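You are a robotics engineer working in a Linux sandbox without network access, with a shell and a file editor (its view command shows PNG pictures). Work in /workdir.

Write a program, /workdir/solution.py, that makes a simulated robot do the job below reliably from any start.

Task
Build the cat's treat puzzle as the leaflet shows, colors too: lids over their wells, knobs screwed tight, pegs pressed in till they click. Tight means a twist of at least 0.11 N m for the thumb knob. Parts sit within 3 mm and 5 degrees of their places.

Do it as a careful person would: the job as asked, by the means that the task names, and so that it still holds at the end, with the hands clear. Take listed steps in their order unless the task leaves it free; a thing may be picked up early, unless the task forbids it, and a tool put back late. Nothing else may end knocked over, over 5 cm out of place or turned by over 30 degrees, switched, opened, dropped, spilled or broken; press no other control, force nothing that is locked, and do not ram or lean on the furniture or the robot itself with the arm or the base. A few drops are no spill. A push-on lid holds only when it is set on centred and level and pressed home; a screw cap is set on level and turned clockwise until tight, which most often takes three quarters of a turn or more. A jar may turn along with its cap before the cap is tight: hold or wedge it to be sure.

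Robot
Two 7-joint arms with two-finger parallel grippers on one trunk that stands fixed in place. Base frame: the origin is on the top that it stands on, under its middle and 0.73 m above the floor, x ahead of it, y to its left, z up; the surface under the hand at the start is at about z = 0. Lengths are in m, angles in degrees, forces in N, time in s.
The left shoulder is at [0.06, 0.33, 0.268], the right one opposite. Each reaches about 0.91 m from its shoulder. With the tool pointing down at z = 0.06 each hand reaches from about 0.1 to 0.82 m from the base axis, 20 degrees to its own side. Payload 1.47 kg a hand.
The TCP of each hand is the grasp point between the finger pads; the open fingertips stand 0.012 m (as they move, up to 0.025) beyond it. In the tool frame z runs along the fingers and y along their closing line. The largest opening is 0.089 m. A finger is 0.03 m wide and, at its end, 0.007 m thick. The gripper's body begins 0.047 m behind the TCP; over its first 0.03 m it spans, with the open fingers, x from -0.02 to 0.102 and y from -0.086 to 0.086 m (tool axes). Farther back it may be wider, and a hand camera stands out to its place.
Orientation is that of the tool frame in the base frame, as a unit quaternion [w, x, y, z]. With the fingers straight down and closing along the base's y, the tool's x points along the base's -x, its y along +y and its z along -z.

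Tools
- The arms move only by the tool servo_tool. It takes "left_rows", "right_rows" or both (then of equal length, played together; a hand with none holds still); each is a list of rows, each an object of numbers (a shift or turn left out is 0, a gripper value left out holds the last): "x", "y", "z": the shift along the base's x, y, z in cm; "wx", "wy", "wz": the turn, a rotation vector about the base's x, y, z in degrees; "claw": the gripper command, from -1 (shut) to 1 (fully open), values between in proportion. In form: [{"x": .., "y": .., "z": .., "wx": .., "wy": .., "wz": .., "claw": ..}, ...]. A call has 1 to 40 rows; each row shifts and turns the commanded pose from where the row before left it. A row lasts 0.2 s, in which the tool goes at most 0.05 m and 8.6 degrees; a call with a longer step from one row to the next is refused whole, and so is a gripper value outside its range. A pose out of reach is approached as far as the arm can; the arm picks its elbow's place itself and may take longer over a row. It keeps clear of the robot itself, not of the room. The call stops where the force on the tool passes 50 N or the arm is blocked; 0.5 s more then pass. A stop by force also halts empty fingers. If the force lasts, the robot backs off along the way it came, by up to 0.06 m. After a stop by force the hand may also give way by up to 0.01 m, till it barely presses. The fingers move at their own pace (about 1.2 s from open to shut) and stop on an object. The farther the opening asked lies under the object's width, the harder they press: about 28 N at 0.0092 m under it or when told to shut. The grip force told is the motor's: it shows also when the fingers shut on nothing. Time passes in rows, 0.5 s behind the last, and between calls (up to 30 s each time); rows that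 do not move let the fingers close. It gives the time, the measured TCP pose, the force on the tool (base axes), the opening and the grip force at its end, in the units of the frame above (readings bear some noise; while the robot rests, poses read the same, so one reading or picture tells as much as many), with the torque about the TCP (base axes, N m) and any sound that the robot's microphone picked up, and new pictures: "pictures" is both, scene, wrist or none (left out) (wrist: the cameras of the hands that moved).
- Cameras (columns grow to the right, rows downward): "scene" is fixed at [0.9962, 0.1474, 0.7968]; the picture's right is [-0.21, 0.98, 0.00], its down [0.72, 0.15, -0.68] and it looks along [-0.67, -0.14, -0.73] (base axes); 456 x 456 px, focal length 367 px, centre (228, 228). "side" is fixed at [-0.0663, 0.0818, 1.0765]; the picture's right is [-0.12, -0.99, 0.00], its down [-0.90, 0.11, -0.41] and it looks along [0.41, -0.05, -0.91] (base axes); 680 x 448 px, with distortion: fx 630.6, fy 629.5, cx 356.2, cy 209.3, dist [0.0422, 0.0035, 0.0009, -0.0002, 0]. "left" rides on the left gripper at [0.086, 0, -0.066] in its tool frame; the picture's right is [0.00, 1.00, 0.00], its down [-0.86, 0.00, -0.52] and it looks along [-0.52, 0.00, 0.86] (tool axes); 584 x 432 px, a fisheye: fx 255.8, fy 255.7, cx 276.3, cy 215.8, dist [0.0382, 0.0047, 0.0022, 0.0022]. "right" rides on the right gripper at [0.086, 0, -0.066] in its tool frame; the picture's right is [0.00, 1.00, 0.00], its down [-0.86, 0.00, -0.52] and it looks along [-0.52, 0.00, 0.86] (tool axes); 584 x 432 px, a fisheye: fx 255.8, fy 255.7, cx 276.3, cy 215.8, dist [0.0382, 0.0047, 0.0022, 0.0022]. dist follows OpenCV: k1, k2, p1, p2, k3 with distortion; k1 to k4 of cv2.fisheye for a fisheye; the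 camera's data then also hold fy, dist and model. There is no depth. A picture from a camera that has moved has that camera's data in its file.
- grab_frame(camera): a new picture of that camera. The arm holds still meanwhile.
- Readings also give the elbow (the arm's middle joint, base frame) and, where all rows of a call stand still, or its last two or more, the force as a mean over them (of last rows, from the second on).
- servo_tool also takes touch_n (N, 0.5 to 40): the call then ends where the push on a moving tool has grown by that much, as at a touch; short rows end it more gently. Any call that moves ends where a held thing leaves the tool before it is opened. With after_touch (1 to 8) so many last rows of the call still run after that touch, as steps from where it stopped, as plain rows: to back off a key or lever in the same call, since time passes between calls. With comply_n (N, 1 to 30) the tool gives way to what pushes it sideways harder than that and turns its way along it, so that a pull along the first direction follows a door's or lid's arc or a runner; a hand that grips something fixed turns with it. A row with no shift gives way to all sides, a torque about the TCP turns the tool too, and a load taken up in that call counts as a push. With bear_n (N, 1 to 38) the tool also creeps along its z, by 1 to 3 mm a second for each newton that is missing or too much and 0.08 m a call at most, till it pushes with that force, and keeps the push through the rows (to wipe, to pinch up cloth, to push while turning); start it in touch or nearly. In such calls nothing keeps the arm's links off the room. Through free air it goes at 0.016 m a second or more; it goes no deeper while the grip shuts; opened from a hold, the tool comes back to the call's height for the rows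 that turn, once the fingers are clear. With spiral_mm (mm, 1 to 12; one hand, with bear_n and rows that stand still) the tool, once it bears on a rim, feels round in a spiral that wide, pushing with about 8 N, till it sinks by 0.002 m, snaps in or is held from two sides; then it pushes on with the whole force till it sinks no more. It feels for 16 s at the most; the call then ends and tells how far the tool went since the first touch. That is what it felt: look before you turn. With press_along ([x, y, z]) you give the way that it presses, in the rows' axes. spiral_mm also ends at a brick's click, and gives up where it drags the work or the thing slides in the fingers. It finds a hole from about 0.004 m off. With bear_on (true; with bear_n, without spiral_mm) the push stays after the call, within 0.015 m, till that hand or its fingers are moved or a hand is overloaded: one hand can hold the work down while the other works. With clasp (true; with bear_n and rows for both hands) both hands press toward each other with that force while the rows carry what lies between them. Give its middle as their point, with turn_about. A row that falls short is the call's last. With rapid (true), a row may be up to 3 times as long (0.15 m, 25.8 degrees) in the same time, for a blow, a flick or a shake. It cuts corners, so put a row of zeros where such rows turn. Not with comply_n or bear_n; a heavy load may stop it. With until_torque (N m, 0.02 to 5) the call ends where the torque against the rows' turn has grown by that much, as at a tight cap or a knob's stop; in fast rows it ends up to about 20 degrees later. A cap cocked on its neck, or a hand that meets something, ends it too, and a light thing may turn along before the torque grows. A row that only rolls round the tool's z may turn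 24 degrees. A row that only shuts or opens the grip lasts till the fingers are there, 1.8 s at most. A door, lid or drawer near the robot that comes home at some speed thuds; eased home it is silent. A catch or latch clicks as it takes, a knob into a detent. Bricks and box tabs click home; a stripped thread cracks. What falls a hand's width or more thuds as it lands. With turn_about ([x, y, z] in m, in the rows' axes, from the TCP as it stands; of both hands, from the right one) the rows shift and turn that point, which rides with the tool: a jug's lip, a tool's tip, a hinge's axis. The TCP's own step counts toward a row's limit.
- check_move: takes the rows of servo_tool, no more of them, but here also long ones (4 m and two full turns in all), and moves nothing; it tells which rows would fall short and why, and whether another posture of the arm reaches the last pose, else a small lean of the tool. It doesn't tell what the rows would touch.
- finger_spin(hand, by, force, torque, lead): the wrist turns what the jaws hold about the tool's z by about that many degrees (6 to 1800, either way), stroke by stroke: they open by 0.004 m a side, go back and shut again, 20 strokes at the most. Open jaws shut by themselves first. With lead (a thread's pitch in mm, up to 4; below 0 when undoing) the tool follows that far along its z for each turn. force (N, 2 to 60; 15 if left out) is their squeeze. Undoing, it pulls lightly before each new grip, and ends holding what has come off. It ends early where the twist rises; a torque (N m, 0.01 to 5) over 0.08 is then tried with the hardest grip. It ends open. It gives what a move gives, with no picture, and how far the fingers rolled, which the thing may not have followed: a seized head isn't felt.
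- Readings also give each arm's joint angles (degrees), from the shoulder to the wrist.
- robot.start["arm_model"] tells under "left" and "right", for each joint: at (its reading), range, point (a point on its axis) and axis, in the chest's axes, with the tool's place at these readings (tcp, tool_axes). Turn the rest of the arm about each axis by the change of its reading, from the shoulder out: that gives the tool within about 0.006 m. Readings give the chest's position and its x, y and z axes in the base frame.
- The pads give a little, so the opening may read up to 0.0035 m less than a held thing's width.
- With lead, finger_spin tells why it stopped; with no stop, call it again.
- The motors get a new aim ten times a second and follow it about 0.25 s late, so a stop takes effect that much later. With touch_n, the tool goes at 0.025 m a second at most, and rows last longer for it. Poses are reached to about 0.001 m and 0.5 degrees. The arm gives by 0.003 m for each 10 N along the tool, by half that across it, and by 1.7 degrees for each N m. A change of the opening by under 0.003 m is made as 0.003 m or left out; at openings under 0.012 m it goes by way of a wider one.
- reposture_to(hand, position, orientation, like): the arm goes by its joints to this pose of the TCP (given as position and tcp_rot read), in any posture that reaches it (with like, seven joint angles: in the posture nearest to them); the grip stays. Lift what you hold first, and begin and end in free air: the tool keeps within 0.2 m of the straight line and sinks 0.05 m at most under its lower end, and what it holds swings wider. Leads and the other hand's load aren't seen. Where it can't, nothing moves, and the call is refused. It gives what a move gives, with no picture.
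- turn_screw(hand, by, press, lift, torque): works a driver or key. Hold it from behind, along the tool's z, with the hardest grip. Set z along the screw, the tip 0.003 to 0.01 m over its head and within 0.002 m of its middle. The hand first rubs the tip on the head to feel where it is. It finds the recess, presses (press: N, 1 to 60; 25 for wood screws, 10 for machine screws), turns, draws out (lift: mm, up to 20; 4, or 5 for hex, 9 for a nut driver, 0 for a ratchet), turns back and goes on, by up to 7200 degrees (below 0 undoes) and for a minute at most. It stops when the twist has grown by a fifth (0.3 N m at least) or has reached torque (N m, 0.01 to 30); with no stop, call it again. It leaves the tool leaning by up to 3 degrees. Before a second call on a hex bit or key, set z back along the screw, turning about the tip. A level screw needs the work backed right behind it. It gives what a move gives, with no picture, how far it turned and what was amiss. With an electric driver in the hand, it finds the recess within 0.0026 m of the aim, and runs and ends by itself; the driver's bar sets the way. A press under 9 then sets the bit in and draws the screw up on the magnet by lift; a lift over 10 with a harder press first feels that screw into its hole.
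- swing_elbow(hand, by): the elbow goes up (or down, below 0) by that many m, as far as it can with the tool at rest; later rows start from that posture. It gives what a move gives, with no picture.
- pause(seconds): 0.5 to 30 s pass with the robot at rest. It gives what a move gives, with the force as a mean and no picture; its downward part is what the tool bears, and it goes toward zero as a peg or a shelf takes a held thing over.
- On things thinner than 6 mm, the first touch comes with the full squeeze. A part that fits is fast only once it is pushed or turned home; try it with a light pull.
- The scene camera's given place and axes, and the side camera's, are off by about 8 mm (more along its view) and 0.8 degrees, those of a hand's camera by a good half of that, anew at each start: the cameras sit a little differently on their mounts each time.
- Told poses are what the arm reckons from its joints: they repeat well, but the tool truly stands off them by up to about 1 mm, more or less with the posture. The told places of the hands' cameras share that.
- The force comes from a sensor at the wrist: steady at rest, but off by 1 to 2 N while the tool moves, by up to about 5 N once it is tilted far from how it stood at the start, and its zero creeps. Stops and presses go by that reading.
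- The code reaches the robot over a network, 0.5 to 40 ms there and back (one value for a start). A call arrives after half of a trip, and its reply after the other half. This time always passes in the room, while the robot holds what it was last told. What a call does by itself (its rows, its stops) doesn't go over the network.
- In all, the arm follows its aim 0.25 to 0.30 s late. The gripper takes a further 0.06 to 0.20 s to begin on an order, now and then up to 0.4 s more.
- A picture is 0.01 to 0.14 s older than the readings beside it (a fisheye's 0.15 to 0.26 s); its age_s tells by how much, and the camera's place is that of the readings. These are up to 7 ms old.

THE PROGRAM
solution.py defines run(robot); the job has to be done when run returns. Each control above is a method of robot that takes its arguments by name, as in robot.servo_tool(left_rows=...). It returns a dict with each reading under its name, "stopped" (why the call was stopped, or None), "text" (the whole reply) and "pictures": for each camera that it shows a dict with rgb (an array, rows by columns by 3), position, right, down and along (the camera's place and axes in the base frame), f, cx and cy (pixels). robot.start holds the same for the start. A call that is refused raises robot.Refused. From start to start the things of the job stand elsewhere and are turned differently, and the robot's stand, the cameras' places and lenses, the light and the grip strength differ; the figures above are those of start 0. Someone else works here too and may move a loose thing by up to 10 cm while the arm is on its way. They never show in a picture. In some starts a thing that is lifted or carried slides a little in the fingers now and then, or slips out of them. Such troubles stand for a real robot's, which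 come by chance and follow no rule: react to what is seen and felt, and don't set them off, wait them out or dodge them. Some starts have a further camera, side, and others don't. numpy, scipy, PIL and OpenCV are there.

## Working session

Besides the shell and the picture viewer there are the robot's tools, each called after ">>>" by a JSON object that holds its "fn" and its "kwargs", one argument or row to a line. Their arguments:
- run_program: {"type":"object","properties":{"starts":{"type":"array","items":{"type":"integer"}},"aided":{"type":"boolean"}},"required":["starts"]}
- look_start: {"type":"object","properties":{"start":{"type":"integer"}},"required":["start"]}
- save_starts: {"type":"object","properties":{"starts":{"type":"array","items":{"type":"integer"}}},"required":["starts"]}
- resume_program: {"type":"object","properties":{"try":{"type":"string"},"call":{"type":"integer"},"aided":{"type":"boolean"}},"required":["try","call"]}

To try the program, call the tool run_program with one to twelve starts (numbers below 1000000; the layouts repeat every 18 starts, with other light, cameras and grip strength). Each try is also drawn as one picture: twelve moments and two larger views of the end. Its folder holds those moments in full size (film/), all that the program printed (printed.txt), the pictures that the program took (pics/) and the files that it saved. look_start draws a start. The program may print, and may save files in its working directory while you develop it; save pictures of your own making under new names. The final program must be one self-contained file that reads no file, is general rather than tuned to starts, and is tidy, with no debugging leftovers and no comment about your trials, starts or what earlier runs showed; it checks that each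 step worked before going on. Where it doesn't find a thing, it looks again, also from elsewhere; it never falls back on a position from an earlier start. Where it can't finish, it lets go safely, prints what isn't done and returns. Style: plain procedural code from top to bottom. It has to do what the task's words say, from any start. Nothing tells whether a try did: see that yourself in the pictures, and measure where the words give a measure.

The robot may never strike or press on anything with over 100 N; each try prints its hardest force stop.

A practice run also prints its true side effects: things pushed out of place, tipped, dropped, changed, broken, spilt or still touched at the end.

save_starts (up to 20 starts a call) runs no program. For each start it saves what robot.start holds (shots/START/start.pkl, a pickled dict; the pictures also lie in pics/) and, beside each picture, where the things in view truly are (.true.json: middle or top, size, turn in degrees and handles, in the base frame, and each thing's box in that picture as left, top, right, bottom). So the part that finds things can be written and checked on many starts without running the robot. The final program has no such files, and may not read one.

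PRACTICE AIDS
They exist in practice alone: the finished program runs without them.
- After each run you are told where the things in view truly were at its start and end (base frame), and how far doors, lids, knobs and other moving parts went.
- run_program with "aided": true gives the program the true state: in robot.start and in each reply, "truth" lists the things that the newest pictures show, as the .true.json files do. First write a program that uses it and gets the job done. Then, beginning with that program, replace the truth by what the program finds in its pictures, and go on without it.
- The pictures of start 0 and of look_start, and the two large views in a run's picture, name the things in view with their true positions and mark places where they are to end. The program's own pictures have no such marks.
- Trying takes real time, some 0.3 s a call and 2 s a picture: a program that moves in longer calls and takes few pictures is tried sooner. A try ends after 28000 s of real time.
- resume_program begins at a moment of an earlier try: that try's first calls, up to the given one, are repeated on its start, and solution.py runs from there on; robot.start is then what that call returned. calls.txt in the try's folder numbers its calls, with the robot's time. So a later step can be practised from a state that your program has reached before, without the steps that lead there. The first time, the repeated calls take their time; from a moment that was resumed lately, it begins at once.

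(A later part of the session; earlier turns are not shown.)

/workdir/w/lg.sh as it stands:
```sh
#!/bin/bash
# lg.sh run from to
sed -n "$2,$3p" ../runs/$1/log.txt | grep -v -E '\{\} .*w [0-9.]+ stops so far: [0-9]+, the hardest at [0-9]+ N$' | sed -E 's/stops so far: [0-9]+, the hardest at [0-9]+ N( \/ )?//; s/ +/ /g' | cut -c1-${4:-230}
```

```bash
cd /workdir/w; awk '$1>=470 && $1<=560' ../runs/021_start1501/joints.txt | sed -E 's/\.0//g; s/ +/ /g; s/, /,/g' | cut -c1-190
```

```text
470 left [88,24,-44,120,23,46,120] easy [61,18,-16,120,7,43,131] elbow [0.1,0.18,0.52] [[ 0.4063 -0298 0854] tilt0.4 yaw-90]
471 left [91,17,-48,117,15,53,125] easy [61,12,-16,117,4,52,133] elbow [0.1,0.21,0.54] [[ 0.4076 -0294 0.1453] tilt0.4 yaw-90]
472 left [91,17,-48,117,15,53,125] easy [61,12,-16,117,4,52,133] elbow [0.1,0.21,0.54] [[ 0.4076 -0294 0.1452] tilt0.4 yaw-89.8]
473 left [89,20,-46,119,19,48,122] easy [61,15,-16,120,6,46,132] elbow [0.1,0.2,0.53] [[ 0.4059 -0292 0.1112] tilt0.1 yaw-90]
474 left [89,20,-46,119,19,48,122] easy [61,15,-16,120,6,46,132] elbow [0.1,0.2,0.53] [[ 0.4066 -0302 0.1113] tilt0.1 yaw-90]
475 left [90,20,-46,119,18,48,123] easy [62,14,-16,120,5,46,132] elbow [0.1,0.2,0.53] [[ 0.4061 -029 0.1121] tilt0.3 yaw-90]
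476 left [89,21,-45,120,20,47,122] easy [62,15,-16,120,6,45,132] elbow [0.1,0.19,0.53] [[ 0.4062 -0303 0.1036] tilt0.3 yaw-90]
477 left [89,20,-45,120,20,47,122] easy [62,15,-16,121,5,45,132] elbow [0.1,0.19,0.53] [[ 0.406 -0291 0.1031] tilt0.5 yaw-90]
478 left [89,21,-45,120,20,47,122] easy [61,15,-16,120,6,45,132] elbow [0.1,0.19,0.53] [[ 0.4065 -0302 0.1025] tilt0.4 yaw-90]
479 left [89,21,-45,120,20,46,122] easy [61,15,-16,121,6,44,132] elbow [0.1,0.19,0.53] [[ 0.4061 -0301 0.1015] tilt0.5 yaw-90]
480 left [88,21,-44,120,20,46,122] easy [61,16,-16,121,6,44,132] elbow [0.1,0.19,0.53] [[ 0.4063 -0302 0.1005] tilt0.6 yaw-89.8]
481 left [88,21,-44,120,21,46,122] easy [61,16,-16,121,6,43,132] elbow [0.1,0.19,0.53] [[ 0.4055 -0295 097 ] tilt0.7 yaw-89.8]
482 left [88,21,-44,120,20,46,122] easy [61,16,-16,121,6,44,132] elbow [0.1,0.19,0.53] [[ 0.4052 -0285 0971] tilt0.1 yaw-90]
483 left [90,17,-46,118,15,52,125] easy [62,12,-16,118,5,50,133] elbow [0.1,0.21,0.54] [[ 0.4062 -0299 0.1378] tilt0.1 yaw-90]
484 left [90,17,-46,118,15,52,126] easy [62,12,-16,118,4,50,133] elbow [0.1,0.21,0.54] [[ 0.4057 -0298 0.1376] tilt0.2 yaw-90]
487 left [78,37,-38,100,40,41,140] easy [58,31,-14,101,18,35,153] elbow [0.13,0.13,0.48] [[ 0.4934 -0.1326 0.104 ] tilt14.9 yaw-60.2]
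490 left [40,47,11,71,-9,62,-107] easy [57,48,-15,71,13,63,-118] elbow [0.25,0.16,0.43] [[ 0.5092 -0.1595 0922] tilt0.6 yaw21.7]
491 left [39,48,13,71,-11,63,-117] easy [57,48,-15,71,13,63,-129] elbow [0.25,0.16,0.43] [[ 0.5095 -0.1604 0914] tilt0.1 yaw9.8]
494 left [39,46,12,73,-9,60,-119] easy [57,47,-15,73,13,61,-130] elbow [0.24,0.17,0.43] [[ 0.5096 -0.1584 091 ] tilt1.2 yaw9.3]
495 left [39,46,12,74,-9,60,-119] easy [57,46,-15,74,14,60,-131] elbow [0.25,0.17,0.44] [[ 0.5108 -0.158 0927] tilt1.8 yaw8.8]
496 left [39,47,12,73,-9,60,-119] easy [57,47,-15,73,14,61,-131] elbow [0.25,0.17,0.43] [[ 0.5094 -0.1588 09 ] tilt1.4 yaw9.3]
497 left [39,52,12,74,-11,54,-118] easy [57,52,-14,74,15,55,-131] elbow [0.26,0.16,0.41] [[ 0.5111 -0.1592 0315] tilt1.2 yaw9.3]
498 left [39,52,12,74,-11,54,-118] easy [57,52,-14,74,15,55,-131] elbow [0.26,0.16,0.41] [[ 0.5111 -0.1593 0319] tilt1.2 yaw9.3]
499 left [39,50,12,74,-10,57,-118] easy [57,50,-15,74,14,57,-131] elbow [0.25,0.16,0.42] [[ 0.5111 -0.1598 0566] tilt1.2 yaw9.3]
500 left [46,37,13,97,-11,47,-106] easy [70,38,-15,97,12,47,-121] elbow [0.2,0.16,0.47] [[ 0.3802 -0.1689 0437] tilt0.3 yaw9.3]
501 left [46,39,13,97,-12,46,-106] easy [70,39,-15,97,13,46,-121] elbow [0.21,0.16,0.47] [[ 0.3806 -0.169 0323] tilt0.3 yaw9.3]
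502 left [46,39,13,97,-12,46,-106] easy [70,39,-15,97,13,46,-121] elbow [0.21,0.16,0.47] [[ 0.3806 -0.169 0322] tilt0.3 yaw9.3]
503 left [45,33,15,96,-10,53,-107] easy [71,33,-16,96,10,53,-120] elbow [0.19,0.18,0.49] [[ 0.3805 -0.1688 0925] tilt0.3 yaw9.4]
504 left [48,31,12,95,-7,54,-87] easy [71,32,-16,95,10,55,-98] elbow [0.18,0.18,0.49] [[ 0.3719 -0.1742 0.1073] tilt0.2 yaw29.9]
507 left [59,33,-2,94,1,53,-24] easy [71,34,-16,94,11,54,-30] elbow [0.17,0.16,0.49] [[ 0.3822 -0.1741 096 ] tilt0.2 yaw99.7]
510 left [59,32,-2,95,1,53,-24] easy [71,33,-16,95,11,54,-29] elbow [0.16,0.16,0.49] [[ 0.3795 -0.1742 0958] tilt0.1 yaw99.7]
511 left [59,32,-2,94,1,53,-23] easy [71,33,-16,94,11,54,-29] elbow [0.16,0.16,0.49] [[ 0.3801 -0.1752 0971] tilt0.2 yaw99.7]
512 left [59,32,-2,95,2,52,-24] easy [71,33,-16,95,11,53,-30] elbow [0.17,0.16,0.49] [[ 0.3801 -0.1741 0958] tilt0.7 yaw99.6]
513 left [59,38,-1,96,1,46,-23] easy [70,39,-15,96,13,47,-31] elbow [0.18,0.14,0.47] [[ 0.3804 -0.175 0369] tilt0.1 yaw99.7]
514 left [59,38,-1,96,1,46,-23] easy [70,39,-15,95,13,47,-31] elbow [0.18,0.14,0.46] [[ 0.3808 -0.1757 0367] tilt0.1 yaw99.7]
515 left [58,36,-1,95,1,49,-23] easy [70,37,-16,95,12,50,-30] elbow [0.17,0.15,0.48] [[ 0.3807 -0.1755 0621] tilt0.1 yaw99.7]
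516 left [86,-44,-112,138,-169,-29,-106] easy [9,-13,-29,163,64,44,42] elbow [09,0.55,0.47] [[0.3732 0.3043 0851] tilt45.1 yaw-64.7]
519 right [175,-60,-112,100,-18,34,118] easy [55,33,-9,96,64,53,71] elbow [0.33,-0.3,0.4] [[0.4097 0.2253 0.1475] tilt45.3 yaw115.2]
522 right [175,-60,-112,100,-18,34,118] easy [55,33,-9,96,64,53,71] elbow [0.33,-0.3,0.4] [[0.4099 0.2255 0.1473] tilt45.3 yaw115]
523 right [176,-60,-112,99,-18,34,119] easy [55,33,-10,95,64,53,71] elbow [0.33,-0.3,0.4] [[0.4085 0.2257 0.1483] tilt45.2 yaw114.6]
524 right [176,-60,-112,99,-18,34,118] easy [55,33,-9,95,64,53,71] elbow [0.33,-0.3,0.4] [[0.4095 0.2262 0.1472] tilt45.2 yaw114.6]
525 right [175,-94,-90,92,-70,52,144] easy [55,38,-6,92,65,48,71] elbow [0.36,-0.3,0.25] [[0.3973 0.2542 0.1149] tilt44.8 yaw114.7]
526 right [169,-91,-86,96,-65,56,143] easy [55,31,-10,97,63,54,72] elbow [0.36,-0.33,0.27] [[0.4141 0.2158 0.1584] tilt44.8 yaw114.8]
527 right [86,-79,-49,122,-56,116,40] easy [-1,-25,-13,129,-5,76,-11] elbow [08,-0.61,0.36] [[ 0.3996 -0.4304 0.3003] tilt0.1 yaw-179.9]
528 right [-2,-25,-12,128,-5,76,-11] easy [-1,-25,-13,129,-5,76,-11] elbow [-02,-0.34,0.56] [[ 0.4004 -0.4301 0.2999] tilt0.1 yaw179.9]
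529 left [-71,-66,30,145,-124,-61,84] easy [20,-69,-5,165,-39,50,-3] elbow [0,09,0.43] [[0.3731 0.325 0.3258] tilt45.6 yaw134.9]
530 left [-109,-48,53,123,-125,-95,175] easy [4,-46,-10,143,5,68,56] elbow [0.16,0.16,0.49] [[0.3731 0.339 0.3242] tilt18.6 yaw-119.1]
531 left [-110,-48,53,123,-125,-95,175] easy [3,-46,-10,143,5,69,55] elbow [0.16,0.16,0.49] [[0.3724 0.34 0.3263] tilt18.6 yaw-119.1]
532 left [-107,-48,60,136,-121,-83,169] easy [3,-45,-12,157,5,54,52] elbow [0.16,0.15,0.48] [[0.372 0.3393 0.2389] tilt18.7 yaw-119.2]
533 left [-106,-95,38,160,-99,-94,175] easy [16,-72,-9,175,-42,44,112] elbow [0.17,06,0.28] [[0.3634 0.3419 0.2562] tilt42.8 yaw-93.4]
534 left [-108,-90,33,155,-103,-95,176] easy [18,-72,-9,170,-40,50,110] elbow [0.18,06,0.31] [[0.363 0.3432 0.2897] tilt42.7 yaw-93.4]
535 left [-104,-72,48,146,-113,-85,172] easy [9,-56,-9,164,-20,49,84] elbow [0.16,08,0.39] [[0.3661 0.3516 0.2431] tilt24.5 yaw-106.2]
536 left [-110,-89,35,151,-106,-95,176] easy [17,-67,-8,166,-37,53,107] elbow [0.19,07,0.32] [[0.3624 0.353 0.2858] tilt38.4 yaw-94.3]
537 left [-103,-92,43,160,-101,-88,176] easy [13,-66,-9,175,-41,43,110] elbow [0.16,05,0.3] [[0.362 0.3525 0.2289] tilt38.4 yaw-94.4]
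538 left [-110,-86,33,148,-108,-95,175] easy [18,-67,-8,164,-36,55,105] elbow [0.19,07,0.33] [[0.3618 0.3541 0.3016] tilt38.4 yaw-94.8]
539 left [-111,-80,37,144,-112,-95,175] easy [14,-63,-8,160,-28,57,97] elbow [0.19,08,0.36] [[0.3605 0.3562 0.3001] tilt31.9 yaw-98]
540 left [-111,-79,36,142,-113,-95,175] easy [14,-63,-8,159,-27,59,96] elbow [0.19,08,0.37] [[0.3593 0.3577 0.3113] tilt32 yaw-97.9]
541 left [-108,-79,38,146,-112,-91,176] easy [13,-64,-8,162,-28,55,96] elbow [0.18,07,0.36] [[0.3596 0.3581 0.2887] tilt32 yaw-97.9]
542 left [-111,-77,35,141,-114,-95,175] easy [14,-63,-8,158,-26,59,95] elbow [0.19,08,0.38] [[0.3591 0.3585 0.3182] tilt32.1 yaw-98.5]
543 left [-111,-74,37,139,-116,-95,176] easy [12,-61,-8,156,-22,60,91] elbow [0.19,09,0.39] [[0.3584 0.3605 0.3164] tilt28.9 yaw-99.9]
544 left [-111,-73,36,138,-116,-95,175] easy [12,-62,-8,155,-22,61,89] elbow [0.19,09,0.39] [[0.3576 0.3629 0.3237] tilt29.5 yaw-100.2]
545 left [-99,-74,71,168,-84,-70,161] easy [-14,-33,1,182,-36,4,99] elbow [0.15,06,0.37] [[0.3572 0.3631 0971] tilt28 yaw-100.6]
546 left [-132,-42,77,103,-139,-90,120] easy [-1,-25,-13,128,-5,76,-11] elbow [0.22,0.22,0.49] [[0.4001 0.4304 0.3008] tilt0.3 yaw-179.8]
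547 left [-134,-47,91,122,-128,-69,112] easy [-2,-15,-14,148,-5,47,-13] elbow [0.25,0.21,0.47] [[0.3999 0.43 0.1401] tilt0.3 yaw-179.8]
548 left [-142,-50,106,127,-117,-57,104] easy [-1,2,-15,153,2,26,-17] elbow [0.28,0.23,0.44] [[0.3997 0.4303 0362] tilt0.3 yaw-179.8]
549 left [-142,-50,106,127,-117,-57,104] easy [-1,2,-15,153,2,26,-17] elbow [0.28,0.23,0.44] [[0.3997 0.4303 0362] tilt0.3 yaw-179.8]
550 left [-137,-48,96,125,-124,-64,109] easy [-2,-9,-15,151,-3,38,-14] elbow [0.26,0.22,0.46] [[0.4004 0.4305 0964] tilt0.2 yaw-179.8]
551 left [-50,-81,37,147,-128,-42,149] easy [42,-62,0,165,-70,60,75] elbow [-0.1,09,0.36] [[0.384 0.2565 0.3507] tilt66.3 yaw162.9]
552 left [-130,-21,95,100,-159,-80,141] easy [-1,-25,-13,128,-5,76,-11] elbow [0.17,0.28,0.54] [[0.3998 0.43 0.3002] tilt0.2 yaw179.9]
553 left [-2,-25,-12,129,-5,76,-11] easy [-1,-25,-13,129,-5,76,-11] elbow [-02,0.34,0.55] [[0.3997 0.43 0.3 ] tilt0.2 yaw-180]
554 left [14,-12,16,147,5,45,26] easy [44,-12,-14,147,-4,45,33] elbow [05,0.32,0.57] [[0.3757 0.1484 0.1292] tilt0.4 yaw180]
557 left [23,-16,23,159,3,17,14] easy [52,-15,-10,158,-21,18,31] elbow [02,0.33,0.56] [[0.3477 0629 0.1264] tilt19.8 yaw150.1]
560 left [-26,-11,8,151,3,40,70] easy [-4,-11,-14,151,-4,40,75] elbow [06,0.32,0.57] [[0.3943 0.44 0.1074] tilt0.3 yaw-90]
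```

```bash
cd /workdir/w; ./lg.sh 021_start1501 806 872 330
```

```text
 499 1119.5 > put_down (left,<step tall peg green [ 0.072 -0.04 -0.012]>)
 499 1119.5 best_grasp left <green tall peg [ 0.3802 -0.1696 0.0165] tilt90.0 yaw-170.8> <pass w0.018 c0.30 room7.2 op0.030> [[ 0.381 -0.1751 0.0365] tilt0.0 yaw99.2]
 499 1119.5 best_grasp left <green tall peg [ 0.38 -0.2296 0.0165] tilt90.0 yaw-170.8> <pass w0.018 c0.31 room7.2 op0.030> [[ 0.3809 -0.2351 0.0365] tilt0.0 yaw99.2]
 499 1119.5 best_grasp left <green tall peg [ 0.3602 -0.1696 0.0165] tilt90.0 yaw-170.8> <pass w0.018 c0.31 room7.2 op0.030> [[ 0.361 -0.175 0.0365] tilt0.0 yaw99.2]
 499 1119.5 best_grasp left <green tall peg [ 0.3601 -0.1896 0.0165] tilt90.0 yaw-170.8> <pass w0.018 c0.31 room7.2 op0.030> [[ 0.361 -0.195 0.0365] tilt0.0 yaw99.2]
 499 1119.5 best_grasp left <green tall peg [ 0.3799 -0.2496 0.0165] tilt90.0 yaw-170.8> <pass w0.018 c0.31 room7.2 op0.030> [[ 0.3808 -0.2551 0.0365] tilt0.0 yaw99.2]
 499 1119.5 best_grasp left <green tall peg [ 0.36 -0.2096 0.0165] tilt90.0 yaw-170.8> <pass w0.018 c0.31 room7.2 op0.030> [[ 0.3609 -0.215 0.0365] tilt0.0 yaw99.2]
 501 1125.6 * servo_tool left {'touch_n': 4} [ 0.3806 -0.169 0.0323] F [0.5 1.3 1. ] w 0.0669 stopped in row 5 (left hand): TOUCH
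 503 1128.3 < put_down None cpu1.8 
 503 1128.3 best_grasp right <green tall peg [ 0.3797 -0.1691 0.0165] tilt90.0 yaw-170.8> None 
 503 1128.3 best_grasp left <green tall peg [ 0.3797 -0.1691 0.0165] tilt90.0 yaw-170.8> <pass w0.018 c0.29 room7.2 op0.030> [[ 0.3806 -0.1745 0.0365] tilt0.0 yaw99.2]
 503 1128.3 best_grasp right <green tall peg [ 0.4349 -0.2554 0.0186] tilt91.0 yaw-164.2> None 
 503 1128.3 best_grasp left <green tall peg [ 0.4349 -0.2554 0.0186] tilt91.0 yaw-164.2> <move w0.067 c2.31 room3.3 op0.079> [[ 0.4242 -0.2582 0.0308] tilt1.0 yaw15.9]
 503 1128.3 > pick (left,<green tall peg [ 0.3797 -0.1691 0.0165] tilt90.0 yaw-170.8>,<step tall peg green [ 0.072 -0.04 -0.012]>,<pass w0.018 c0.29 room7.2 op0.030>)
 506 1139.1 shoot left 90
 506 1139.1 fit best_fit [0.67] 37 moved [1. 0.3 0.4] [0.1 3.2 0.9]
 506 1139.1 fit best_fit [0.5] 18 moved [ 3.3 0.8 -3.9] [-3.8 -0.9 -1.9]
 506 1139.1 fit confirmed [0.67] 36 moved [ 0.3 0.1 -0. ] [ 0. -0. -0.3]
 506 1139.1 confirmed True <green tall peg [ 0.381 -0.1687 0.0163] tilt90.0 yaw-170.3>
 506 1139.1 best_grasp left <green tall peg [ 0.381 -0.1687 0.0163] tilt90.0 yaw-170.3> <pass w0.018 c0.16 room6.9 op0.030> [[ 0.3819 -0.1741 0.0363] tilt0.0 yaw99.7]
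 509 1144.1 shoot left 91
 509 1144.1 fit best_fit [0.68 0.71] 78 moved [-1.9 -0.6 3.3] [-0.8 3.9 -0.1]
 509 1144.1 fit best_fit [0.44 0.49] 34 moved [-1.1 -4.9 3.6] [ 0. -2.1 -0.1]
 509 1144.1 fit confirmed [0.27 0.61] 30 moved [0.2 0.8 0.4] [-0. -0. -0.6]
 509 1144.1 confirmed True <green tall peg [ 0.3791 -0.1693 0.0195] tilt90.1 yaw-170.4>
 509 1144.1 best_grasp left <green tall peg [ 0.3791 -0.1693 0.0195] tilt90.1 yaw-170.4> <pass w0.018 c0.00 room8.2 op0.030> [[ 0.38 -0.1747 0.0376] tilt0.1 yaw99.6]
 509 1144.1 > close_on (left,<green tall peg [ 0.3791 -0.1693 0.0195] tilt90.1 yaw-170.4>,<pass w0.018 c0.00 room8.2 op0.030>)
 513 1149.6 * servo_tool left {'touch_n': 4} [ 0.3804 -0.175 0.0369] F [0.6 0.7 0.3] w 0.0304 
 514 1150.7 < close_on True cpu0.0 grip [26.9845 0. 17.0581] axis [-1. -0.0004 0.0033] x [-0.0005 0.9994 -0.0334]
 514 1150.7 > lift (left,0.025)
 515 1152.3 < lift True cpu0.0 
 515 1152.3 < pick <pass w0.018 c0.00 room8.2 op0.030> cpu0.6 
 515 1152.3 > hand_over (left)
 518 1160.5 shoot left 92
 518 1160.5 fit fitted_across [0.45] 22 moved [ 0.1 0. -0.3] [0. 0. 0.]
 518 1160.5 fit fitted_across [0.44] 21 moved [ 0.1 0. -0.3] [0.1 0.1 0. ]
 518 1160.5 measure_grip True grip [27.0723 0.0528 17.1417] axis [-1. 0.0001 0.0039] x [-0.0001 0.9994 -0.0335]
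 521 1167.0 shoot right 93
 521 1167.0 fit fitted_across [0.49] 14 moved [-0.7 -0.1 0.6] [-0. 0. 0.]
 521 1167.0 fit fitted_across [0.49] 14 moved [-0.7 -0.1 0.6] [-0. 0. 0.]
 521 1167.0 > close_on (right,<green tall peg [0.3797 0.289 0.0784] tilt45.2 yaw26.3>,<build w0.018 c0.00 room0.0 op0.032>)
 525 1172.0 * servo_tool right {'touch_n': 4} [0.3973 0.2542 0.1149] F [ 0. -0.2 0.6] w 0.0315 right hand out of reach, approached as far as the arm can: row 10 (row 10: joint 1 at its end (1 is at the shoulder); short by 0.005 m and 0.0 degrees)
 526 1173.7 < close_on False cpu0.0 
 528 1181.1 * reposture_to right {'hand': 'right', 'position': [0.399868, -0.4300240000000001, 0.3], 'orientation': [np.float64(0.0), np.float64(1.0), np.float64(-6.123233995736766e-17), np.float64(0.0)], 'like': [-0.9859535629658376, -25.040914312017755, -12.588588380222765, 128.66331310158802, -5.467208295553178, 75.8797083940
 530 1194.2 * servo_tool left {} [0.3731 0.339 0.3242] F [0.8 0.9 0.3] w 0.0175 left hand out of reach, approached as far as the arm can: row 18 (row 18: joint 6, 7 at its end (1 is at the shoulder); short by 0.001 m and 7.0 degrees)
 530 1194.2 route TIGHT left -18.2 top 0.35
 530 1194.2 NO WAY left [[0.4001 0.43 0.3 ] tilt0.0 yaw180.0]
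 530 1194.2 SUPPRESSED command("reposture_to", hand=hand, position=goal[0].tolist(), orientation=[w, x, y, z],
 ~~~~~~~^^^^^^^^^^^^^^^^^^^^^^^^^^^^^^^^^^^^^^^^^^^^^^^^^^^^^^^^^^^^^^^^^^^^^^^^^^^^^^^^
 like=easy_joints(hand, goal).tolist())
 ^^^^^^^^^^^^^^^^^^^^^^^^^^^^^^^^^^^^^^
 File "solution.py", line 2199, in command
 r=_command(name,**a);NCALL[0]+=1
 File "solution.py", line 301, in command
 reply = getattr(state["robot"], name)(**arguments)
 return self._answer()
 ~~~~~~~~~~~~^^
Refused: it found no way there; nothing moved

 531 1195.2 * servo_tool left {} [0.3724 0.34 0.3263] F [ 1. 0.5 -0.2] w 0.0175 left hand out of reach, approached as far as the arm can: row 1 (row 1: joint 6, 7 at its end (1 is at the shoulder); short by 0.004 m and 0.0 degrees)
 532 1196.6 travel SHORT left [[0.3745 0.3456 0.1058] tilt45.1 yaw-65.1] [[0.372 0.3393 0.2389] tilt18.7 yaw-119.2] [-107.2 -48.3 59.6 136.2 -120.7 -83.1 168.7]
 533 1198.9 * servo_tool left {} [0.3634 0.3419 0.2562] F [ 0.8 1. -0.3] w 0.0175 left hand out of reach, approached as far as the arm can: row 8 (row 8: joint 6, 7 at its end (1 is at the shoulder); short by 0.001 m and 5.0 degrees)
 533 1198.9 route TIGHT left -1.4 top 0.35
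 534 1200.9 * servo_tool left {'touch_n': 8} [0.363 0.3432 0.2897] F [ 1.2 0.7 -0.1] w 0.0175 left hand out of reach, approached as far as the arm can: row 2 (row 2: joint 6, 7 at its end (1 is at the shoulder); short by 0.012 m and 0.0 degrees)
```

```bash
cd /workdir/w; cat > t81.py <<'E'
import sys,re,numpy as np
for run in sys.argv[1:]:
    last={};print(run);D=[];low=[]
    for l in open(f'../runs/{run}/joints.txt'):
        m=re.match(r'(\d+) (\w+) (\[.*?\]) easy (\[.*?\]|False) elbow (\[.*?\]) (.*)',l)
        if m[4]=='False': continue
        J,E,el=(np.array(eval(m[k])) for k in (3,4,5));h=m[2]
        d=np.abs(J-E)[:6].max();D.append(d);low.append(el[2])
        if h in last and d>55 and last[h][0]<=55: print('  ',m[1],h,last[h][1].astype(int),last[h][2],'->\n      ',J.astype(int),E.astype(int),el,m[6])
        last[h]=(d,J,m[6])
    print('   dev pct',np.percentile(D,[50,90,99,100]),'elbow min',min(low))
E
python3 t81.py $(ls ../runs | grep ^021) | sed -E 's/ +/ /g'
```

```text
021_start15
 63 right [ 69 35 -49 97 29 62 -169] [[ 0.5661 -0.0507 0.1441] tilt0.5 yaw0.1] ->
 [ 76 34 -72 132 34 35 -139] [ 19 10 -16 134 -20 31 -100] [ 0.15 -0.17 0.5 ] [[ 0.5302 -0.3394 0.0821] tilt14.8 yaw-60.2]
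 89 right [103 36 -47 102 14 53 -96] [[0.3559 0.1546 0.1071] tilt14.9 yaw-29.9] ->
 [ 124 14 -102 148 23 38 -57] [ 35 -4 -15 148 -2 35 -39] [ 0.07 -0.25 0.56] [[ 0.408 -0.2027 0.0813] tilt0.1 yaw-120.1]
 363 right [ 62 16 -58 109 9 72 150] [[ 0.528 -0.2714 0.1992] tilt10.0 yaw29.9] ->
 [ 58 -49 -52 126 -36 90 19] [ -1 -25 -13 129 -6 76 -11] [-0.01 -0.52 0.48] [[ 0.4001 -0.4299 0.2992] tilt0.1 yaw179.9]
 493 right [ 54 -46 -50 126 -34 87 16] [[ 0.4003 -0.4306 0.2995] tilt0.3 yaw179.8] ->
 [ 154 -38 -111 115 -56 67 -50] [ 49 17 -16 119 -14 47 -76] [ 0.26 -0.37 0.49] [[ 0.5007 -0.093 0.1024] tilt15.3 yaw-60.0]
 dev pct [ 20. 57. 108. 128.] elbow min 0.41
021_start1501
 371 right [ 73 -9 -69 156 -18 28 33] [[ 0.391 -0.2929 0.0461] tilt0.4 yaw166.0] ->
 [ 81 -3 -76 157 -7 24 25] [ 22 -1 -15 157 -1 24 21] [ 0.11 -0.34 0.56] [[ 0.3909 -0.2919 0.033 ] tilt0.4 yaw166.0]
 386 right [ 43 -12 -41 159 -16 31 121] [[ 0.3761 -0.3015 0.0609] tilt0.4 yaw76.0] ->
 [ 62 -51 -90 166 8 25 75] [ 12 -7 -28 160 69 57 33] [-0. -0.55 0.45] [[ 0.3742 -0.2506 0.0988] tilt55.0 yaw74.6]
 444 right [ 76 -27 -65 159 -32 25 159] [[ 0.3888 -0.1919 0.095 ] tilt15.2 yaw60.4] ->
 [104 -25 -81 144 -35 46 111] [ 38 -5 -15 146 -2 38 86] [ 0.14 -0.43 0.54] [[ 0.4077 -0.1802 0.0962] tilt0.1 yaw118.8]
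 516 left [ 58 36 -1 95 1 49 -23] [[ 0.3807 -0.1755 0.0621] tilt0.1 yaw99.7] ->
 [ 86 -44 -112 138 -169 -29 -106] [ 9 -13 -29 163 64 44 42] [0.09 0.55 0.47] [[0.3732 0.3043 0.0851] tilt45.1 yaw-64.7]
 790 left [ 3 -1 39 136 1 45 -18] [[0.3711 0.0447 0.13 ] tilt0.2 yaw119.7] ->
 [ 7 -1 41 142 1 38 -38] [ 63 -1 -15 142 -1 38 -37] [0.09 0.29 0.56] [[0.3267 0.035 0.0942] tilt0.2 yaw94.2]
 dev pct [ 21. 54. 155.68 233. ] elbow min 0.25
021_start1511
 435 right [-38 -26 18 129 8 76 -24] [[ 0.4002 -0.4298 0.2996] tilt0.3 yaw179.9] ->
 [ 1 28 41 109 -23 52 -67] [ 52 22 -16 110 7 50 -88] [ 0.23 -0.29 0.51] [[ 0.4888 -0.0016 0.1085] tilt0.4 yaw-60.0]
 448 right [ 6 41 35 94 -15 65 -51] [[ 0.4989 -0.0049 0.0641] tilt15.1 yaw-84.9] ->
 [ 62 -80 -91 166 -79 36 -175] [ 42 -33 -39 168 61 17 89] [-0.03 -0.61 0.31] [[ 0.3999 -0.2374 0.1385] tilt45.4 yaw30.0]
 dev pct [ 14. 33. 52. 140.] elbow min 0.31
021_start16
 338 right [ 47 -21 -42 166 -24 33 93] [[ 0.3351 -0.2743 0.0608] tilt1.2 yaw114.8] ->
 [ 62 -50 -90 165 11 26 72] [ 12 -6 -28 159 70 57 32] [ 0. -0.55 0.46] [[ 0.3743 -0.2507 0.0963] tilt55.0 yaw75.0]
 467 right [ 49 -41 -48 126 -29 85 12] [[ 0.4007 -0.4296 0.3007] tilt0.2 yaw179.9] ->
 [ 125 -28 -108 124 -35 52 -22] [ 28 10 -16 126 4 44 -50] [ 0.19 -0.43 0.52] [[ 0.5186 -0.2269 0.1084] tilt0.1 yaw-120.1]
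 483 right [ 82 -15 -67 149 -22 39 40] [[ 0.4095 -0.2307 0.0895] tilt0.3 yaw172.0] ->
 [ 112 -12 -103 135 -2 54 42] [ 24 3 -16 135 12 55 30] [ 0.13 -0.38 0.55] [[ 0.4267 -0.2448 0.1013] tilt15.4 yaw150.3]
 dev pct [ 16.5 60. 124.02 138. ] elbow min 0.24
021_start17
 23 left [ 32 -36 -56 143 -12 78 -129] [[0.3109 0.4189 0.1815] tilt24.8 yaw59.9] ->
 [ 51 13 -76 121 37 72 -132] [ -3 3 -18 122 27 67 -124] [0.15 0.3 0.55] [[0.4916 0.4019 0.1815] tilt25.1 yaw90.1]
 232 left [ 13 -70 -62 166 -42 78 -91] [[0.2286 0.4349 0.1144] tilt16.0 yaw91.8] ->
 [ 15 -64 -75 171 -54 66 -90] [ -27 -31 -16 176 5 45 -132] [-0.18 0.45 0.41] [[0.2291 0.4186 0.0577] tilt16.0 yaw91.8]
 235 left [ 13 -68 -68 170 -48 71 -90] [[0.229 0.4183 0.0822] tilt16.3 yaw91.7] ->
 [ 128 -8 -76 143 -12 39 -134] [ 67 -2 -15 143 -1 38 -142] [0.12 0.32 0.56] [[0.3042 0.0209 0.097 ] tilt0.2 yaw-14.1]
 483 right [-39 -26 18 129 8 76 -24] [[ 0.3997 -0.4294 0.3004] tilt0.1 yaw179.8] ->
 [ 0 27 42 109 -23 52 -66] [ 52 22 -16 110 7 49 -87] [ 0.23 -0.29 0.51] [[ 0.4877 -0.0002 0.1092] tilt0.3 yaw-60.0]
 495 right [ 8 33 34 108 -24 47 -41] [[0.4911 0.0117 0.0592] tilt0.3 yaw-84.9] ->
 [ -79 43 45 132 -149 -44 -140] [ -3 -1 -25 155 62 64 29] [ 0.14 -0.55 0.46] [[ 0.3731 -0.3053 0.0908] tilt55.0 yaw74.8]
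 dev pct [ 11. 38.3 70. 211. ] elbow min 0.38
021_start8
 187 right [ 84 5 -32 135 10 26 164] [[0.3586 0.0601 0.1264] tilt15.0 yaw60.2] ->
 [ 68 -59 -53 125 -44 98 27] [ -1 -25 -13 129 -5 76 -11] [ 0.01 -0.56 0.45] [[ 0.4003 -0.4296 0.2993] tilt0.1 yaw179.8]
 dev pct [17. 42. 85. 95.] elbow min 0.42
```

```bash
cd /workdir/w; grep -n -E "Refused|reposture_to " ../runs/021_*/log.txt ../runs/020_*/log.txt | sed -E "s/\{.*\}//; s/ +/ /g" | cut -c1-170 | head -50; ./lg.sh 021_start1501 900 960 200 | grep -v -E "^ *(File|\^|~|r=|reply|return|raise|like)" | cut -c1-200 | tail -22
```

```text
../runs/021_start15/log.txt:146: 116 203.8 * reposture_to right [ 0.3994 -0.4303 0.3001] F [ 0.3 0. -0.9] w 0.0504 
../runs/021_start1501/log.txt:849: 528 1181.1 * reposture_to right [ 0.4004 -0.4301 0.2999] F [ 0.3 -0.1 0.2] w 0.0315 
../runs/021_start1501/log.txt:865: raise Refused(got["refused"])
../runs/021_start1501/log.txt:866:Refused: it found no way there; nothing moved
../runs/021_start1501/log.txt:886: raise Refused(got["refused"])
../runs/021_start1501/log.txt:887:Refused: it found no way there; nothing moved
../runs/021_start1501/log.txt:917: raise Refused(got["refused"])
../runs/021_start1501/log.txt:918:Refused: it found no way there; nothing moved
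../runs/021_start1501/log.txt:939: raise Refused(got["refused"])
../runs/021_start1501/log.txt:940:Refused: it found no way there; nothing moved
../runs/021_start1501/log.txt:962: 553 1264.8 * reposture_to left [0.3997 0.43 0.3 ] F [ 0.7 0.3 -0.1] w 0.0262 
../runs/021_start16/log.txt:808: 508 1159.0 * reposture_to right [ 0.3992 -0.4299 0.2994] F [ 0.2 -0.3 -0.3] w 0.0343 
../runs/021_start17/log.txt:759: 508 1068.0 * reposture_to right [ 0.3997 -0.4293 0.2998] F [-0.2 -0.1 0.7] w 0.0343 
../runs/021_start8/log.txt:526: 325 847.9 * reposture_to right [ 0.4 -0.4297 0.2999] F [0. 0. 0.6] w 0.0581 
../runs/020_start1509/log.txt:923: 572 1226.2 * reposture_to right [ 0.3999 -0.4302 0.3 ] F [-0.4 -0.4 0.8] w 0.0344 
../runs/020_start1511/log.txt:699: 456 1076.5 * reposture_to right [ 0.3996 -0.4299 0.2996] F [-0.1 0. 0. ] w 0.0344 
 546 1228.8 SUPPRESSED command("reposture_to", hand=hand, position=goal[0].tolist(), orientation=[w, x, y, z],
Refused: it found no way there; nothing moved

 546 1228.8 route TIGHT left -28.8 top 0.35
 546 1228.8 NO WAY left [[0.3828 0.3568 0.0485] tilt0.2 yaw-100.7]
 546 1228.8 travel SHORT left [[0.3828 0.3568 0.0485] tilt0.2 yaw-100.7] [[0.4001 0.4304 0.3008] tilt0.3 yaw-179.8] [-131.9 -42.3 76.7 102.7 -139.1 -89.5 119.9]
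 546 1228.8 route TIGHT left -32.7 top 0.35
 546 1228.8 NO WAY left [[0.3628 0.3768 0.0485] tilt0.2 yaw-100.7]
 546 1228.8 travel SHORT left [[0.3628 0.3768 0.0485] tilt0.2 yaw-100.7] [[0.4001 0.4304 0.3008] tilt0.3 yaw-179.8] [-131.9 -42.3 76.7 102.7 -139.1 -89.5 119.9]
 546 1228.8 route TIGHT left -27.9 top 0.35
 546 1228.8 NO WAY left [[0.3828 0.3768 0.0485] tilt0.2 yaw-100.7]
 546 1228.8 travel SHORT left [[0.3828 0.3768 0.0485] tilt0.2 yaw-100.7] [[0.4001 0.4304 0.3008] tilt0.3 yaw-179.8] [-131.9 -42.3 76.7 102.7 -139.1 -89.5 119.9]
 546 1228.8 route TIGHT left -34.5 top 0.35
 546 1228.8 NO WAY left [[0.3627 0.3368 0.0485] tilt0.2 yaw-100.7]
 546 1228.8 travel SHORT left [[0.3627 0.3368 0.0485] tilt0.2 yaw-100.7] [[0.4001 0.4304 0.3008] tilt0.3 yaw-179.8] [-131.9 -42.3 76.7 102.7 -139.1 -89.5 119.9]
 546 1228.8 route TIGHT left -29.6 top 0.35
 546 1228.8 NO WAY left [[0.3827 0.3368 0.0485] tilt0.2 yaw-100.7]
 546 1228.8 travel SHORT left [[0.3827 0.3368 0.0485] tilt0.2 yaw-100.7] [[0.4001 0.4304 0.3008] tilt0.3 yaw-179.8] [-131.9 -42.3 76.7 102.7 -139.1 -89.5 119.9]
 547 1238.8 * servo_tool left {'touch_n': 4} [0.3999 0.43 0.1401] F [0.5 0.5 0.2] w 0.0175 
 548 1244.9 * servo_tool left {'touch_n': 4} [0.3997 0.4303 0.0362] F [0.1 0.3 1.6] w 0.0175 stopped in row 28 (left hand): TOUCH
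 550 1247.7 < put_down None cpu4.5 
 550 1247.7 > close_lid (<teal lid [0.3678 0.1484 0.0409] tilt0.1 yaw90.1>)
```

```bash
cd /workdir/w; ./lg.sh 021_start15 527 626 200 | grep -v -E "fit |rims|shoot" | cut -c1-200; ./lg.sh 021_start1501 128 160 200
```

```text
 337 827.3 > build (<step short peg orange [ 0.04 -0.08 -0.012]>)
 337 827.3 best_grasp right <orange short peg [ 0.5111 -0.236 0.0187] tilt90.2 yaw-8.5> None 
 337 827.3 best_grasp left <orange short peg [ 0.5111 -0.236 0.0187] tilt90.2 yaw-8.5> None 
 337 827.3 > make_room (<step short peg orange [ 0.04 -0.08 -0.012]>)
 337 827.3 best_grasp right <green tall peg [ 0.5573 -0.2543 0.0145] tilt104.5 yaw94.8> <pass w0.018 c0.31 room5.6 op0.030> [[ 0.5565 -0.2544 0.0333] tilt14.5 yaw-173.9]
 337 827.3 > pick (right,<green tall peg [ 0.5573 -0.2543 0.0145] tilt104.5 yaw94.8>,<step tall peg green [ 0.072 -0.04 -0.012]>,<pass w0.018 c0.31 room5.6 op0.030>)
 341 839.5 confirmed True <green tall peg [ 0.5583 -0.2542 0.0155] tilt105.1 yaw95.1>
 341 839.5 best_grasp right <green tall peg [ 0.5583 -0.2542 0.0155] tilt105.1 yaw95.1> <pass w0.018 c0.10 room6.7 op0.030> [[ 0.5577 -0.2542 0.0343] tilt15.1 yaw-173.6]
 344 843.4 confirmed True <green tall peg [ 0.5582 -0.2541 0.0151] tilt103.3 yaw94.9>
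 344 843.4 best_grasp right <green tall peg [ 0.5582 -0.2541 0.0151] tilt103.3 yaw94.9> <pass w0.018 c0.13 room5.9 op0.030> [[ 0.557 -0.2542 0.0339] tilt13.3 yaw-173.9]
 344 843.4 > close_on (right,<green tall peg [ 0.5582 -0.2541 0.0151] tilt103.3 yaw94.9>,<pass w0.018 c0.13 room5.9 op0.030>)
 348 849.0 * servo_tool right {'touch_n': 4} [ 0.5563 -0.2546 0.0339] F [-0.8 -0.8 -0.6] w 0.03 
 351 853.2 < close_on False cpu0.0 
 351 853.2 < pick None cpu0.5 
 351 853.2 < make_room True cpu0.7 
 351 853.2 best_grasp right <orange short peg [ 0.5111 -0.236 0.0187] tilt90.2 yaw-8.5> None 
 351 853.2 best_grasp left <orange short peg [ 0.5111 -0.236 0.0187] tilt90.2 yaw-8.5> None 
 351 853.2 > make_room (<step short peg orange [ 0.04 -0.08 -0.012]>)
 351 853.2 best_grasp right <green tall peg [ 0.5582 -0.2541 0.0151] tilt103.3 yaw94.9> <pass w0.018 c0.23 room6.0 op0.030> [[ 0.5493 -0.255 0.0357] tilt13.3 yaw-173.9]
 351 853.2 > pick (right,<green tall peg [ 0.5582 -0.2541 0.0151] tilt103.3 yaw94.9>,<step tall peg green [ 0.072 -0.04 -0.012]>,<pass w0.018 c0.23 room6.0 op0.030>)
 354 862.2 doubt DOUBT <green tall peg [ 0.5582 -0.2541 0.0151] tilt103.3 yaw94.9>
 354 862.2 confirmed False <green tall peg [ 0.5582 -0.2541 0.0151] tilt103.3 yaw94.9>
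 354 862.2 < pick None cpu0.2 
 354 862.2 < make_room True cpu0.3 
 354 862.2 > search ()
 362 873.7 FORGET <green tall peg [ 0.5582 -0.2541 0.0151] tilt103.3 yaw94.9>
 362 873.7 FOUND <green tall peg [ 0.6253 -0.2331 0.0082] tilt89.9 yaw81.9> 0.64
 362 873.7 < search None cpu1.0 
 362 873.7 > close_lid (<teal lid [0.3667 0.1489 0.0394] tilt0.1 yaw90.0>)
 366 883.9 measure_base True [0.3642 0.0506 0.0336] [-0.09 -0.07 0.07]
 366 883.9 swing_of 0.756981199779176
 366 883.9 < close_lid True cpu0.8 
 366 883.9 > close_lid (<teal lid [0.3661 0.0516 0.0396] tilt0.1 yaw90.1>)
 369 887.7 measure_base True [0.3642 0.0508 0.0333] [ 0.03 -0.07 0.09]
 369 887.7 swing_of -14.241234810526805
 369 887.7 > push_lid (left,<teal lid [0.3603 0.0526 0.0393] tilt0.1 yaw75.8>,14.241234810526805)
 372 894.9 * servo_tool left {'touch_n': 4} [0.3251 0.0343 0.0623] F [-0.4 0.3 -0.1] w 0.0 
 373 897.6 * servo_tool left {'touch_n': 4} [0.3399 0.0254 0.0623] F [-0.3 0.5 0. ] w 0.0 
 376 901.0 < push_lid None cpu0.4 
 379 904.5 measure_base True [0.3647 0.0508 0.0335] [ 0.03 -0.07 -0.02]
 379 904.5 swing_of -13.688537065952033
 379 904.5 > push_lid (left,<teal lid [0.3609 0.0525 0.0395] tilt0.1 yaw76.3>,13.688537065952033)
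 382 911.7 * servo_tool left {'touch_n': 4} [0.3261 0.0337 0.0623] F [-0.2 0.5 -0.1] w 0.0 
 383 914.4 * servo_tool left {'touch_n': 4} [0.3406 0.0261 0.0626] F [-0.2 0.4 -0.3] w 0.0 
 386 918.0 < push_lid None cpu0.4 
 389 921.6 measure_base True [0.3644 0.051 0.0333] [ 0.03 -0.06 0.06]
 389 921.6 swing_of -13.101459737372636
 389 921.6 > push_lid (left,<teal lid [0.3609 0.0526 0.0393] tilt0.1 yaw77.0>,13.101459737372636)
 392 928.7 * servo_tool left {'touch_n': 4} [0.3269 0.0324 0.0615] F [-0.1 0.7 0. ] w 0.0 
 393 931.4 * servo_tool left {'touch_n': 4} [0.3402 0.0261 0.0626] F [-0.2 0.6 -0.1] w 0.0 
 396 935.2 < push_lid None cpu0.4 
 399 938.8 measure_base True [0.3643 0.0508 0.0335] [ 0.03 -0.06 -0.07]
 399 938.8 swing_of -13.09455785232683
 399 938.8 > push_lid (left,<teal lid [0.3608 0.0525 0.0395] tilt0.1 yaw76.8>,13.09455785232683)
 402 946.0 * servo_tool left {'touch_n': 4} [0.3264 0.0329 0.0632] F [-0.2 0.6 0.1] w 0.0 
 403 948.3 * servo_tool left {'touch_n': 4} [0.3352 0.0291 0.0625] F [-0.2 0.7 0.1] w 0.0 stopped in row 9 (left hand): TOUCH
 406 951.7 < push_lid None cpu0.4 
 409 955.3 measure_base True [0.3643 0.0507 0.0336] [ 0.02 -0.06 0.04]
 409 955.3 swing_of -11.762082728706844
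 409 955.3 > push_lid (left,<teal lid [0.3613 0.0523 0.0396] tilt0.1 yaw78.3>,11.762082728706844)
 412 962.4 * servo_tool left {'touch_n': 4} [0.3287 0.0321 0.0627] F [-0.2 0.7 -0.4] w 0.0 
 413 964.3 * servo_tool left {'touch_n': 4} [0.3393 0.0256 0.0625] F [-0.2 1. -0.1] w 0.0 
 416 967.9 < push_lid None cpu0.4 
 419 971.5 measure_base True [0.3644 0.0508 0.0335] [ 0.02 -0.06 0.09]
 419 971.5 swing_of 3.585338563899313
 419 971.5 > push_lid (left,<teal lid [0.3678 0.0519 0.0395] tilt0.1 yaw93.7>,-3.585338563899313)
 422 978.3 * servo_tool left {'touch_n': 4} [0.4077 0.0382 0.0624] F [0.1 0.7 0.1] w 0.0 
 423 979.8 * servo_tool left {'touch_n': 4} [0.4026 0.0364 0.0629] F [-0.4 0.5 -0.2] w 0.0 
 426 983.4 < push_lid None cpu0.4 
 426 983.4 < close_lid False cpu6.9 
 426 983.4 best_grasp right <orange short peg [ 0.5111 -0.236 0.0187] tilt90.2 yaw-8.5> <move w0.05 c1.83 room6.3 op0.062> [[ 0.5219 -0.2376 0.0343] tilt0.2 yaw171.5]
 426 983.4 > pick (right,<orange short peg [ 0.5111 -0.236 0.0187] tilt90.2 yaw-8.5>,<step short peg orange [ 0.04 -0.08 -0.012]>,<move w0.05 c1.83 room6.3 op0.062>)
 108 184.2 rims [270] of [270]
 108 184.2 measure_base True [0.3643 0.0501 0.0341] [-0.05 0.06 -0.01]
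 109 185.3 < line_up [[ 0.002 -0.015 0. ] tilt180.0 yaw-90.0] cpu0.5 
 109 185.3 > lower_in (right,[[ 0.002 -0.015 0. ] tilt180.0 yaw-90.0],<step lid teal [ 0.002 -0.015 0. ]>)
 109 185.3 height_over 27.1
 110 188.1 * servo_tool right {'touch_n': 4} [0.3666 0.0513 0.0549] F [ 0. -0.2 0.8] w 0.0737 stopped in row 11 (right hand): TOUCH
 110 188.1 height_over 0.7
 110 188.1 height_over 0.7
 110 188.1 height_over 0.7
 110 188.1 < lower_in True cpu0.0 
 112 191.0 > sits_right (right,<teal lid [0.3662 0.0511 0.0401] tilt0.1 yaw90.0>)
 114 192.1 shoot right 29
 117 196.1 shoot right 30
 117 196.1 rims [298, 251] of [298, 255]
 117 196.1 measure_base True [0.3644 0.05 0.0341] [-0.18 0.06 -0.04]
 117 196.1 fit sits_right [0.53 0.45] 46 moved [ 0.4 0.2 -0.2] [ 0. -0. 1.]
 117 196.1 fit best_fit [0.69 0.64] 58 moved [ 0.2 0.2 -0.8] [0.8 2.1 0.7]
 120 199.8 shoot right 31
 120 199.8 rims [294, 254, 240] of [298, 255, 248]
 120 199.8 measure_base True [0.3645 0.05 0.034 ] [-0.17 0.05 -0.09]
 120 199.8 fit sits_right [0.53 0.46 0.63] 87 moved [ 0.2 0.3 -0.3] [-0. -0. 0.9]
 120 199.8 fit best_fit [0.68 0.63 0.63] 97 moved [ 0.1 0.3 -0.7] [0.4 1.3 0.7]
 120 199.8 < sits_right False cpu0.7 
 120 199.8 doubt DOUBT <teal lid [0.3664 0.0511 0.04 ] tilt0.2 yaw89.9>
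 120 199.8 < set_in False cpu1.2 
 120 199.8 > search ()
 126 211.0 shoot left 32
 129 216.8 shoot left 33
 129 216.8 FORGET <teal lid [0.3664 0.0511 0.04 ] tilt0.2 yaw89.9>
 129 216.8 FOUND <teal lid [0.3678 0.0511 0.041 ] tilt4.5 yaw92.9> 0.46
 129 216.8 < search None cpu1.4 
 129 216.8 best_grasp left <teal lid [0.3678 0.0511 0.041 ] tilt4.5 yaw92.9> <build w0.042 c0.36 room6.0 op0.054> [[0.3699 0.0383 0.0621] tilt4.5 yaw92.9]
 129 216.8 > pick (left,<teal lid [0.3678 0.0511 0.041 ] tilt4.5 yaw92.9>,<step lid teal [ 0.002 -0.015 0. ]>,<build w0.042 c0.36 room6.0 op0.054>)
```

```bash
cd /workdir/w; cat > t82.py <<'E'
import pickle,sys,numpy as np
for run in sys.argv[1:]:
  last=None;print(run)
  for n in range(400):
    try: d,st=pickle.load(open(f'../runs/{run}/view{n}.pkl','rb'))
    except: break
    L=sorted([(t['centre'][1]>0.1,t['yaw']) for t in d['truth'] or [] if t['name']=='swivel lid' and abs(t['centre'][2]-0.04)<0.003])
    if len(L)==2 and L!=last: print(' v',n,'c',d['call'],[l[1] for l in L],end=';');last=L
  print()
E
python3 t82.py $(ls ../runs | grep -E "^02[01]"); grep -n -E "> screw_tight|< screw_tight|> build" ../runs/021_start15/log.txt | cut -c1-90 | head -16
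```

```text
020_start1212

020_start1502
 v 30 c 127 [-90.0, -90.0]; v 35 c 156 [-90.0, -92.0]; v 40 c 184 [-91.0, -92.0]; v 42 c 205 [-56.0, -113.0]; v 43 c 215 [-56.0, -112.0]; v 44 c 225 [-56.0, -103.0]; v 45 c 235 [-56.0, -90.0]; v 48 c 256 [-88.0, -90.0];
020_start1504
 v 28 c 110 [-90.0, -90.0]; v 35 c 153 [-90.0, -89.0]; v 44 c 217 [-69.0, -67.0]; v 45 c 227 [-90.0, -69.0]; v 47 c 240 [-90.0, -90.0];
020_start1509
 v 28 c 109 [-90.0, -90.0]; v 103 c 611 [-105.0, -90.0]; v 105 c 624 [-92.0, -90.0];
020_start1511
 v 28 c 107 [-90.0, -90.0];
021_start15
 v 28 c 111 [-90.0, -90.0]; v 33 c 142 [-89.0, -90.0]; v 75 c 409 [-88.0, -90.0]; v 77 c 430 [-90.0, -90.0];
021_start1501
 v 29 c 114 [-89.0, -90.0]; v 37 c 153 [-90.0, -90.0]; v 42 c 185 [-89.0, -90.0]; v 49 c 230 [-90.0, -90.0]; v 125 c 770 [-100.0, -71.0]; v 132 c 798 [-91.0, -71.0];
021_start1511
 v 28 c 108 [-90.0, -90.0]; v 33 c 135 [-92.0, -90.0]; v 38 c 164 [-92.0, -91.0]; v 98 c 588 [-105.0, -92.0]; v 101 c 611 [-92.0, -91.0];
021_start16
 v 28 c 109 [-90.0, -90.0]; v 35 c 152 [-90.0, -91.0]; v 97 c 562 [-90.0, -92.0];
021_start17
 v 28 c 111 [-90.0, -90.0]; v 33 c 140 [-90.0, -89.0];
021_start8
 v 30 c 126 [-89.0, -91.0];
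51:  62  115.4 > build (<step lid teal [0.002 0.082 0.   ]>)
97:  88  152.5 > build (<step lid teal [ 0.002 -0.015  0.   ]>)
142: 114  192.9 > build (<step knob white [0.002 0.122 0.013]>)
181: 135  230.3     > screw_tight (left)
185: 138  382.2     < screw_tight True cpu0.2 
197: 145  389.5 > build (<step knob white [0.002 0.025 0.013]>)
263: 179  448.3     > screw_tight (right)
267: 182  598.1     < screw_tight True cpu0.2 
279: 189  606.0 > build (<step cup red [-0.062  0.1   -0.014]>)
327: 215  640.6 > build (<step cup yellow [-0.062  0.02  -0.014]>)
404: 255  709.8 > build (<step cup blue [-0.062 -0.06  -0.014]>)
452: 281  743.5 > build (<step short peg orange [ 0.072 -0.12  -0.012]>)
527: 337  827.3 > build (<step short peg orange [ 0.04  -0.08  -0.012]>)
720: 491 1082.6 > build (<step tall peg green [ 0.072 -0.04  -0.012]>)
788: 542 1160.6 > build (<step tall peg green [ 0.005 -0.12  -0.012]>)
860: 591 1233.4 > build (<step post brown [ 0.068  0.112 -0.014]>)
```

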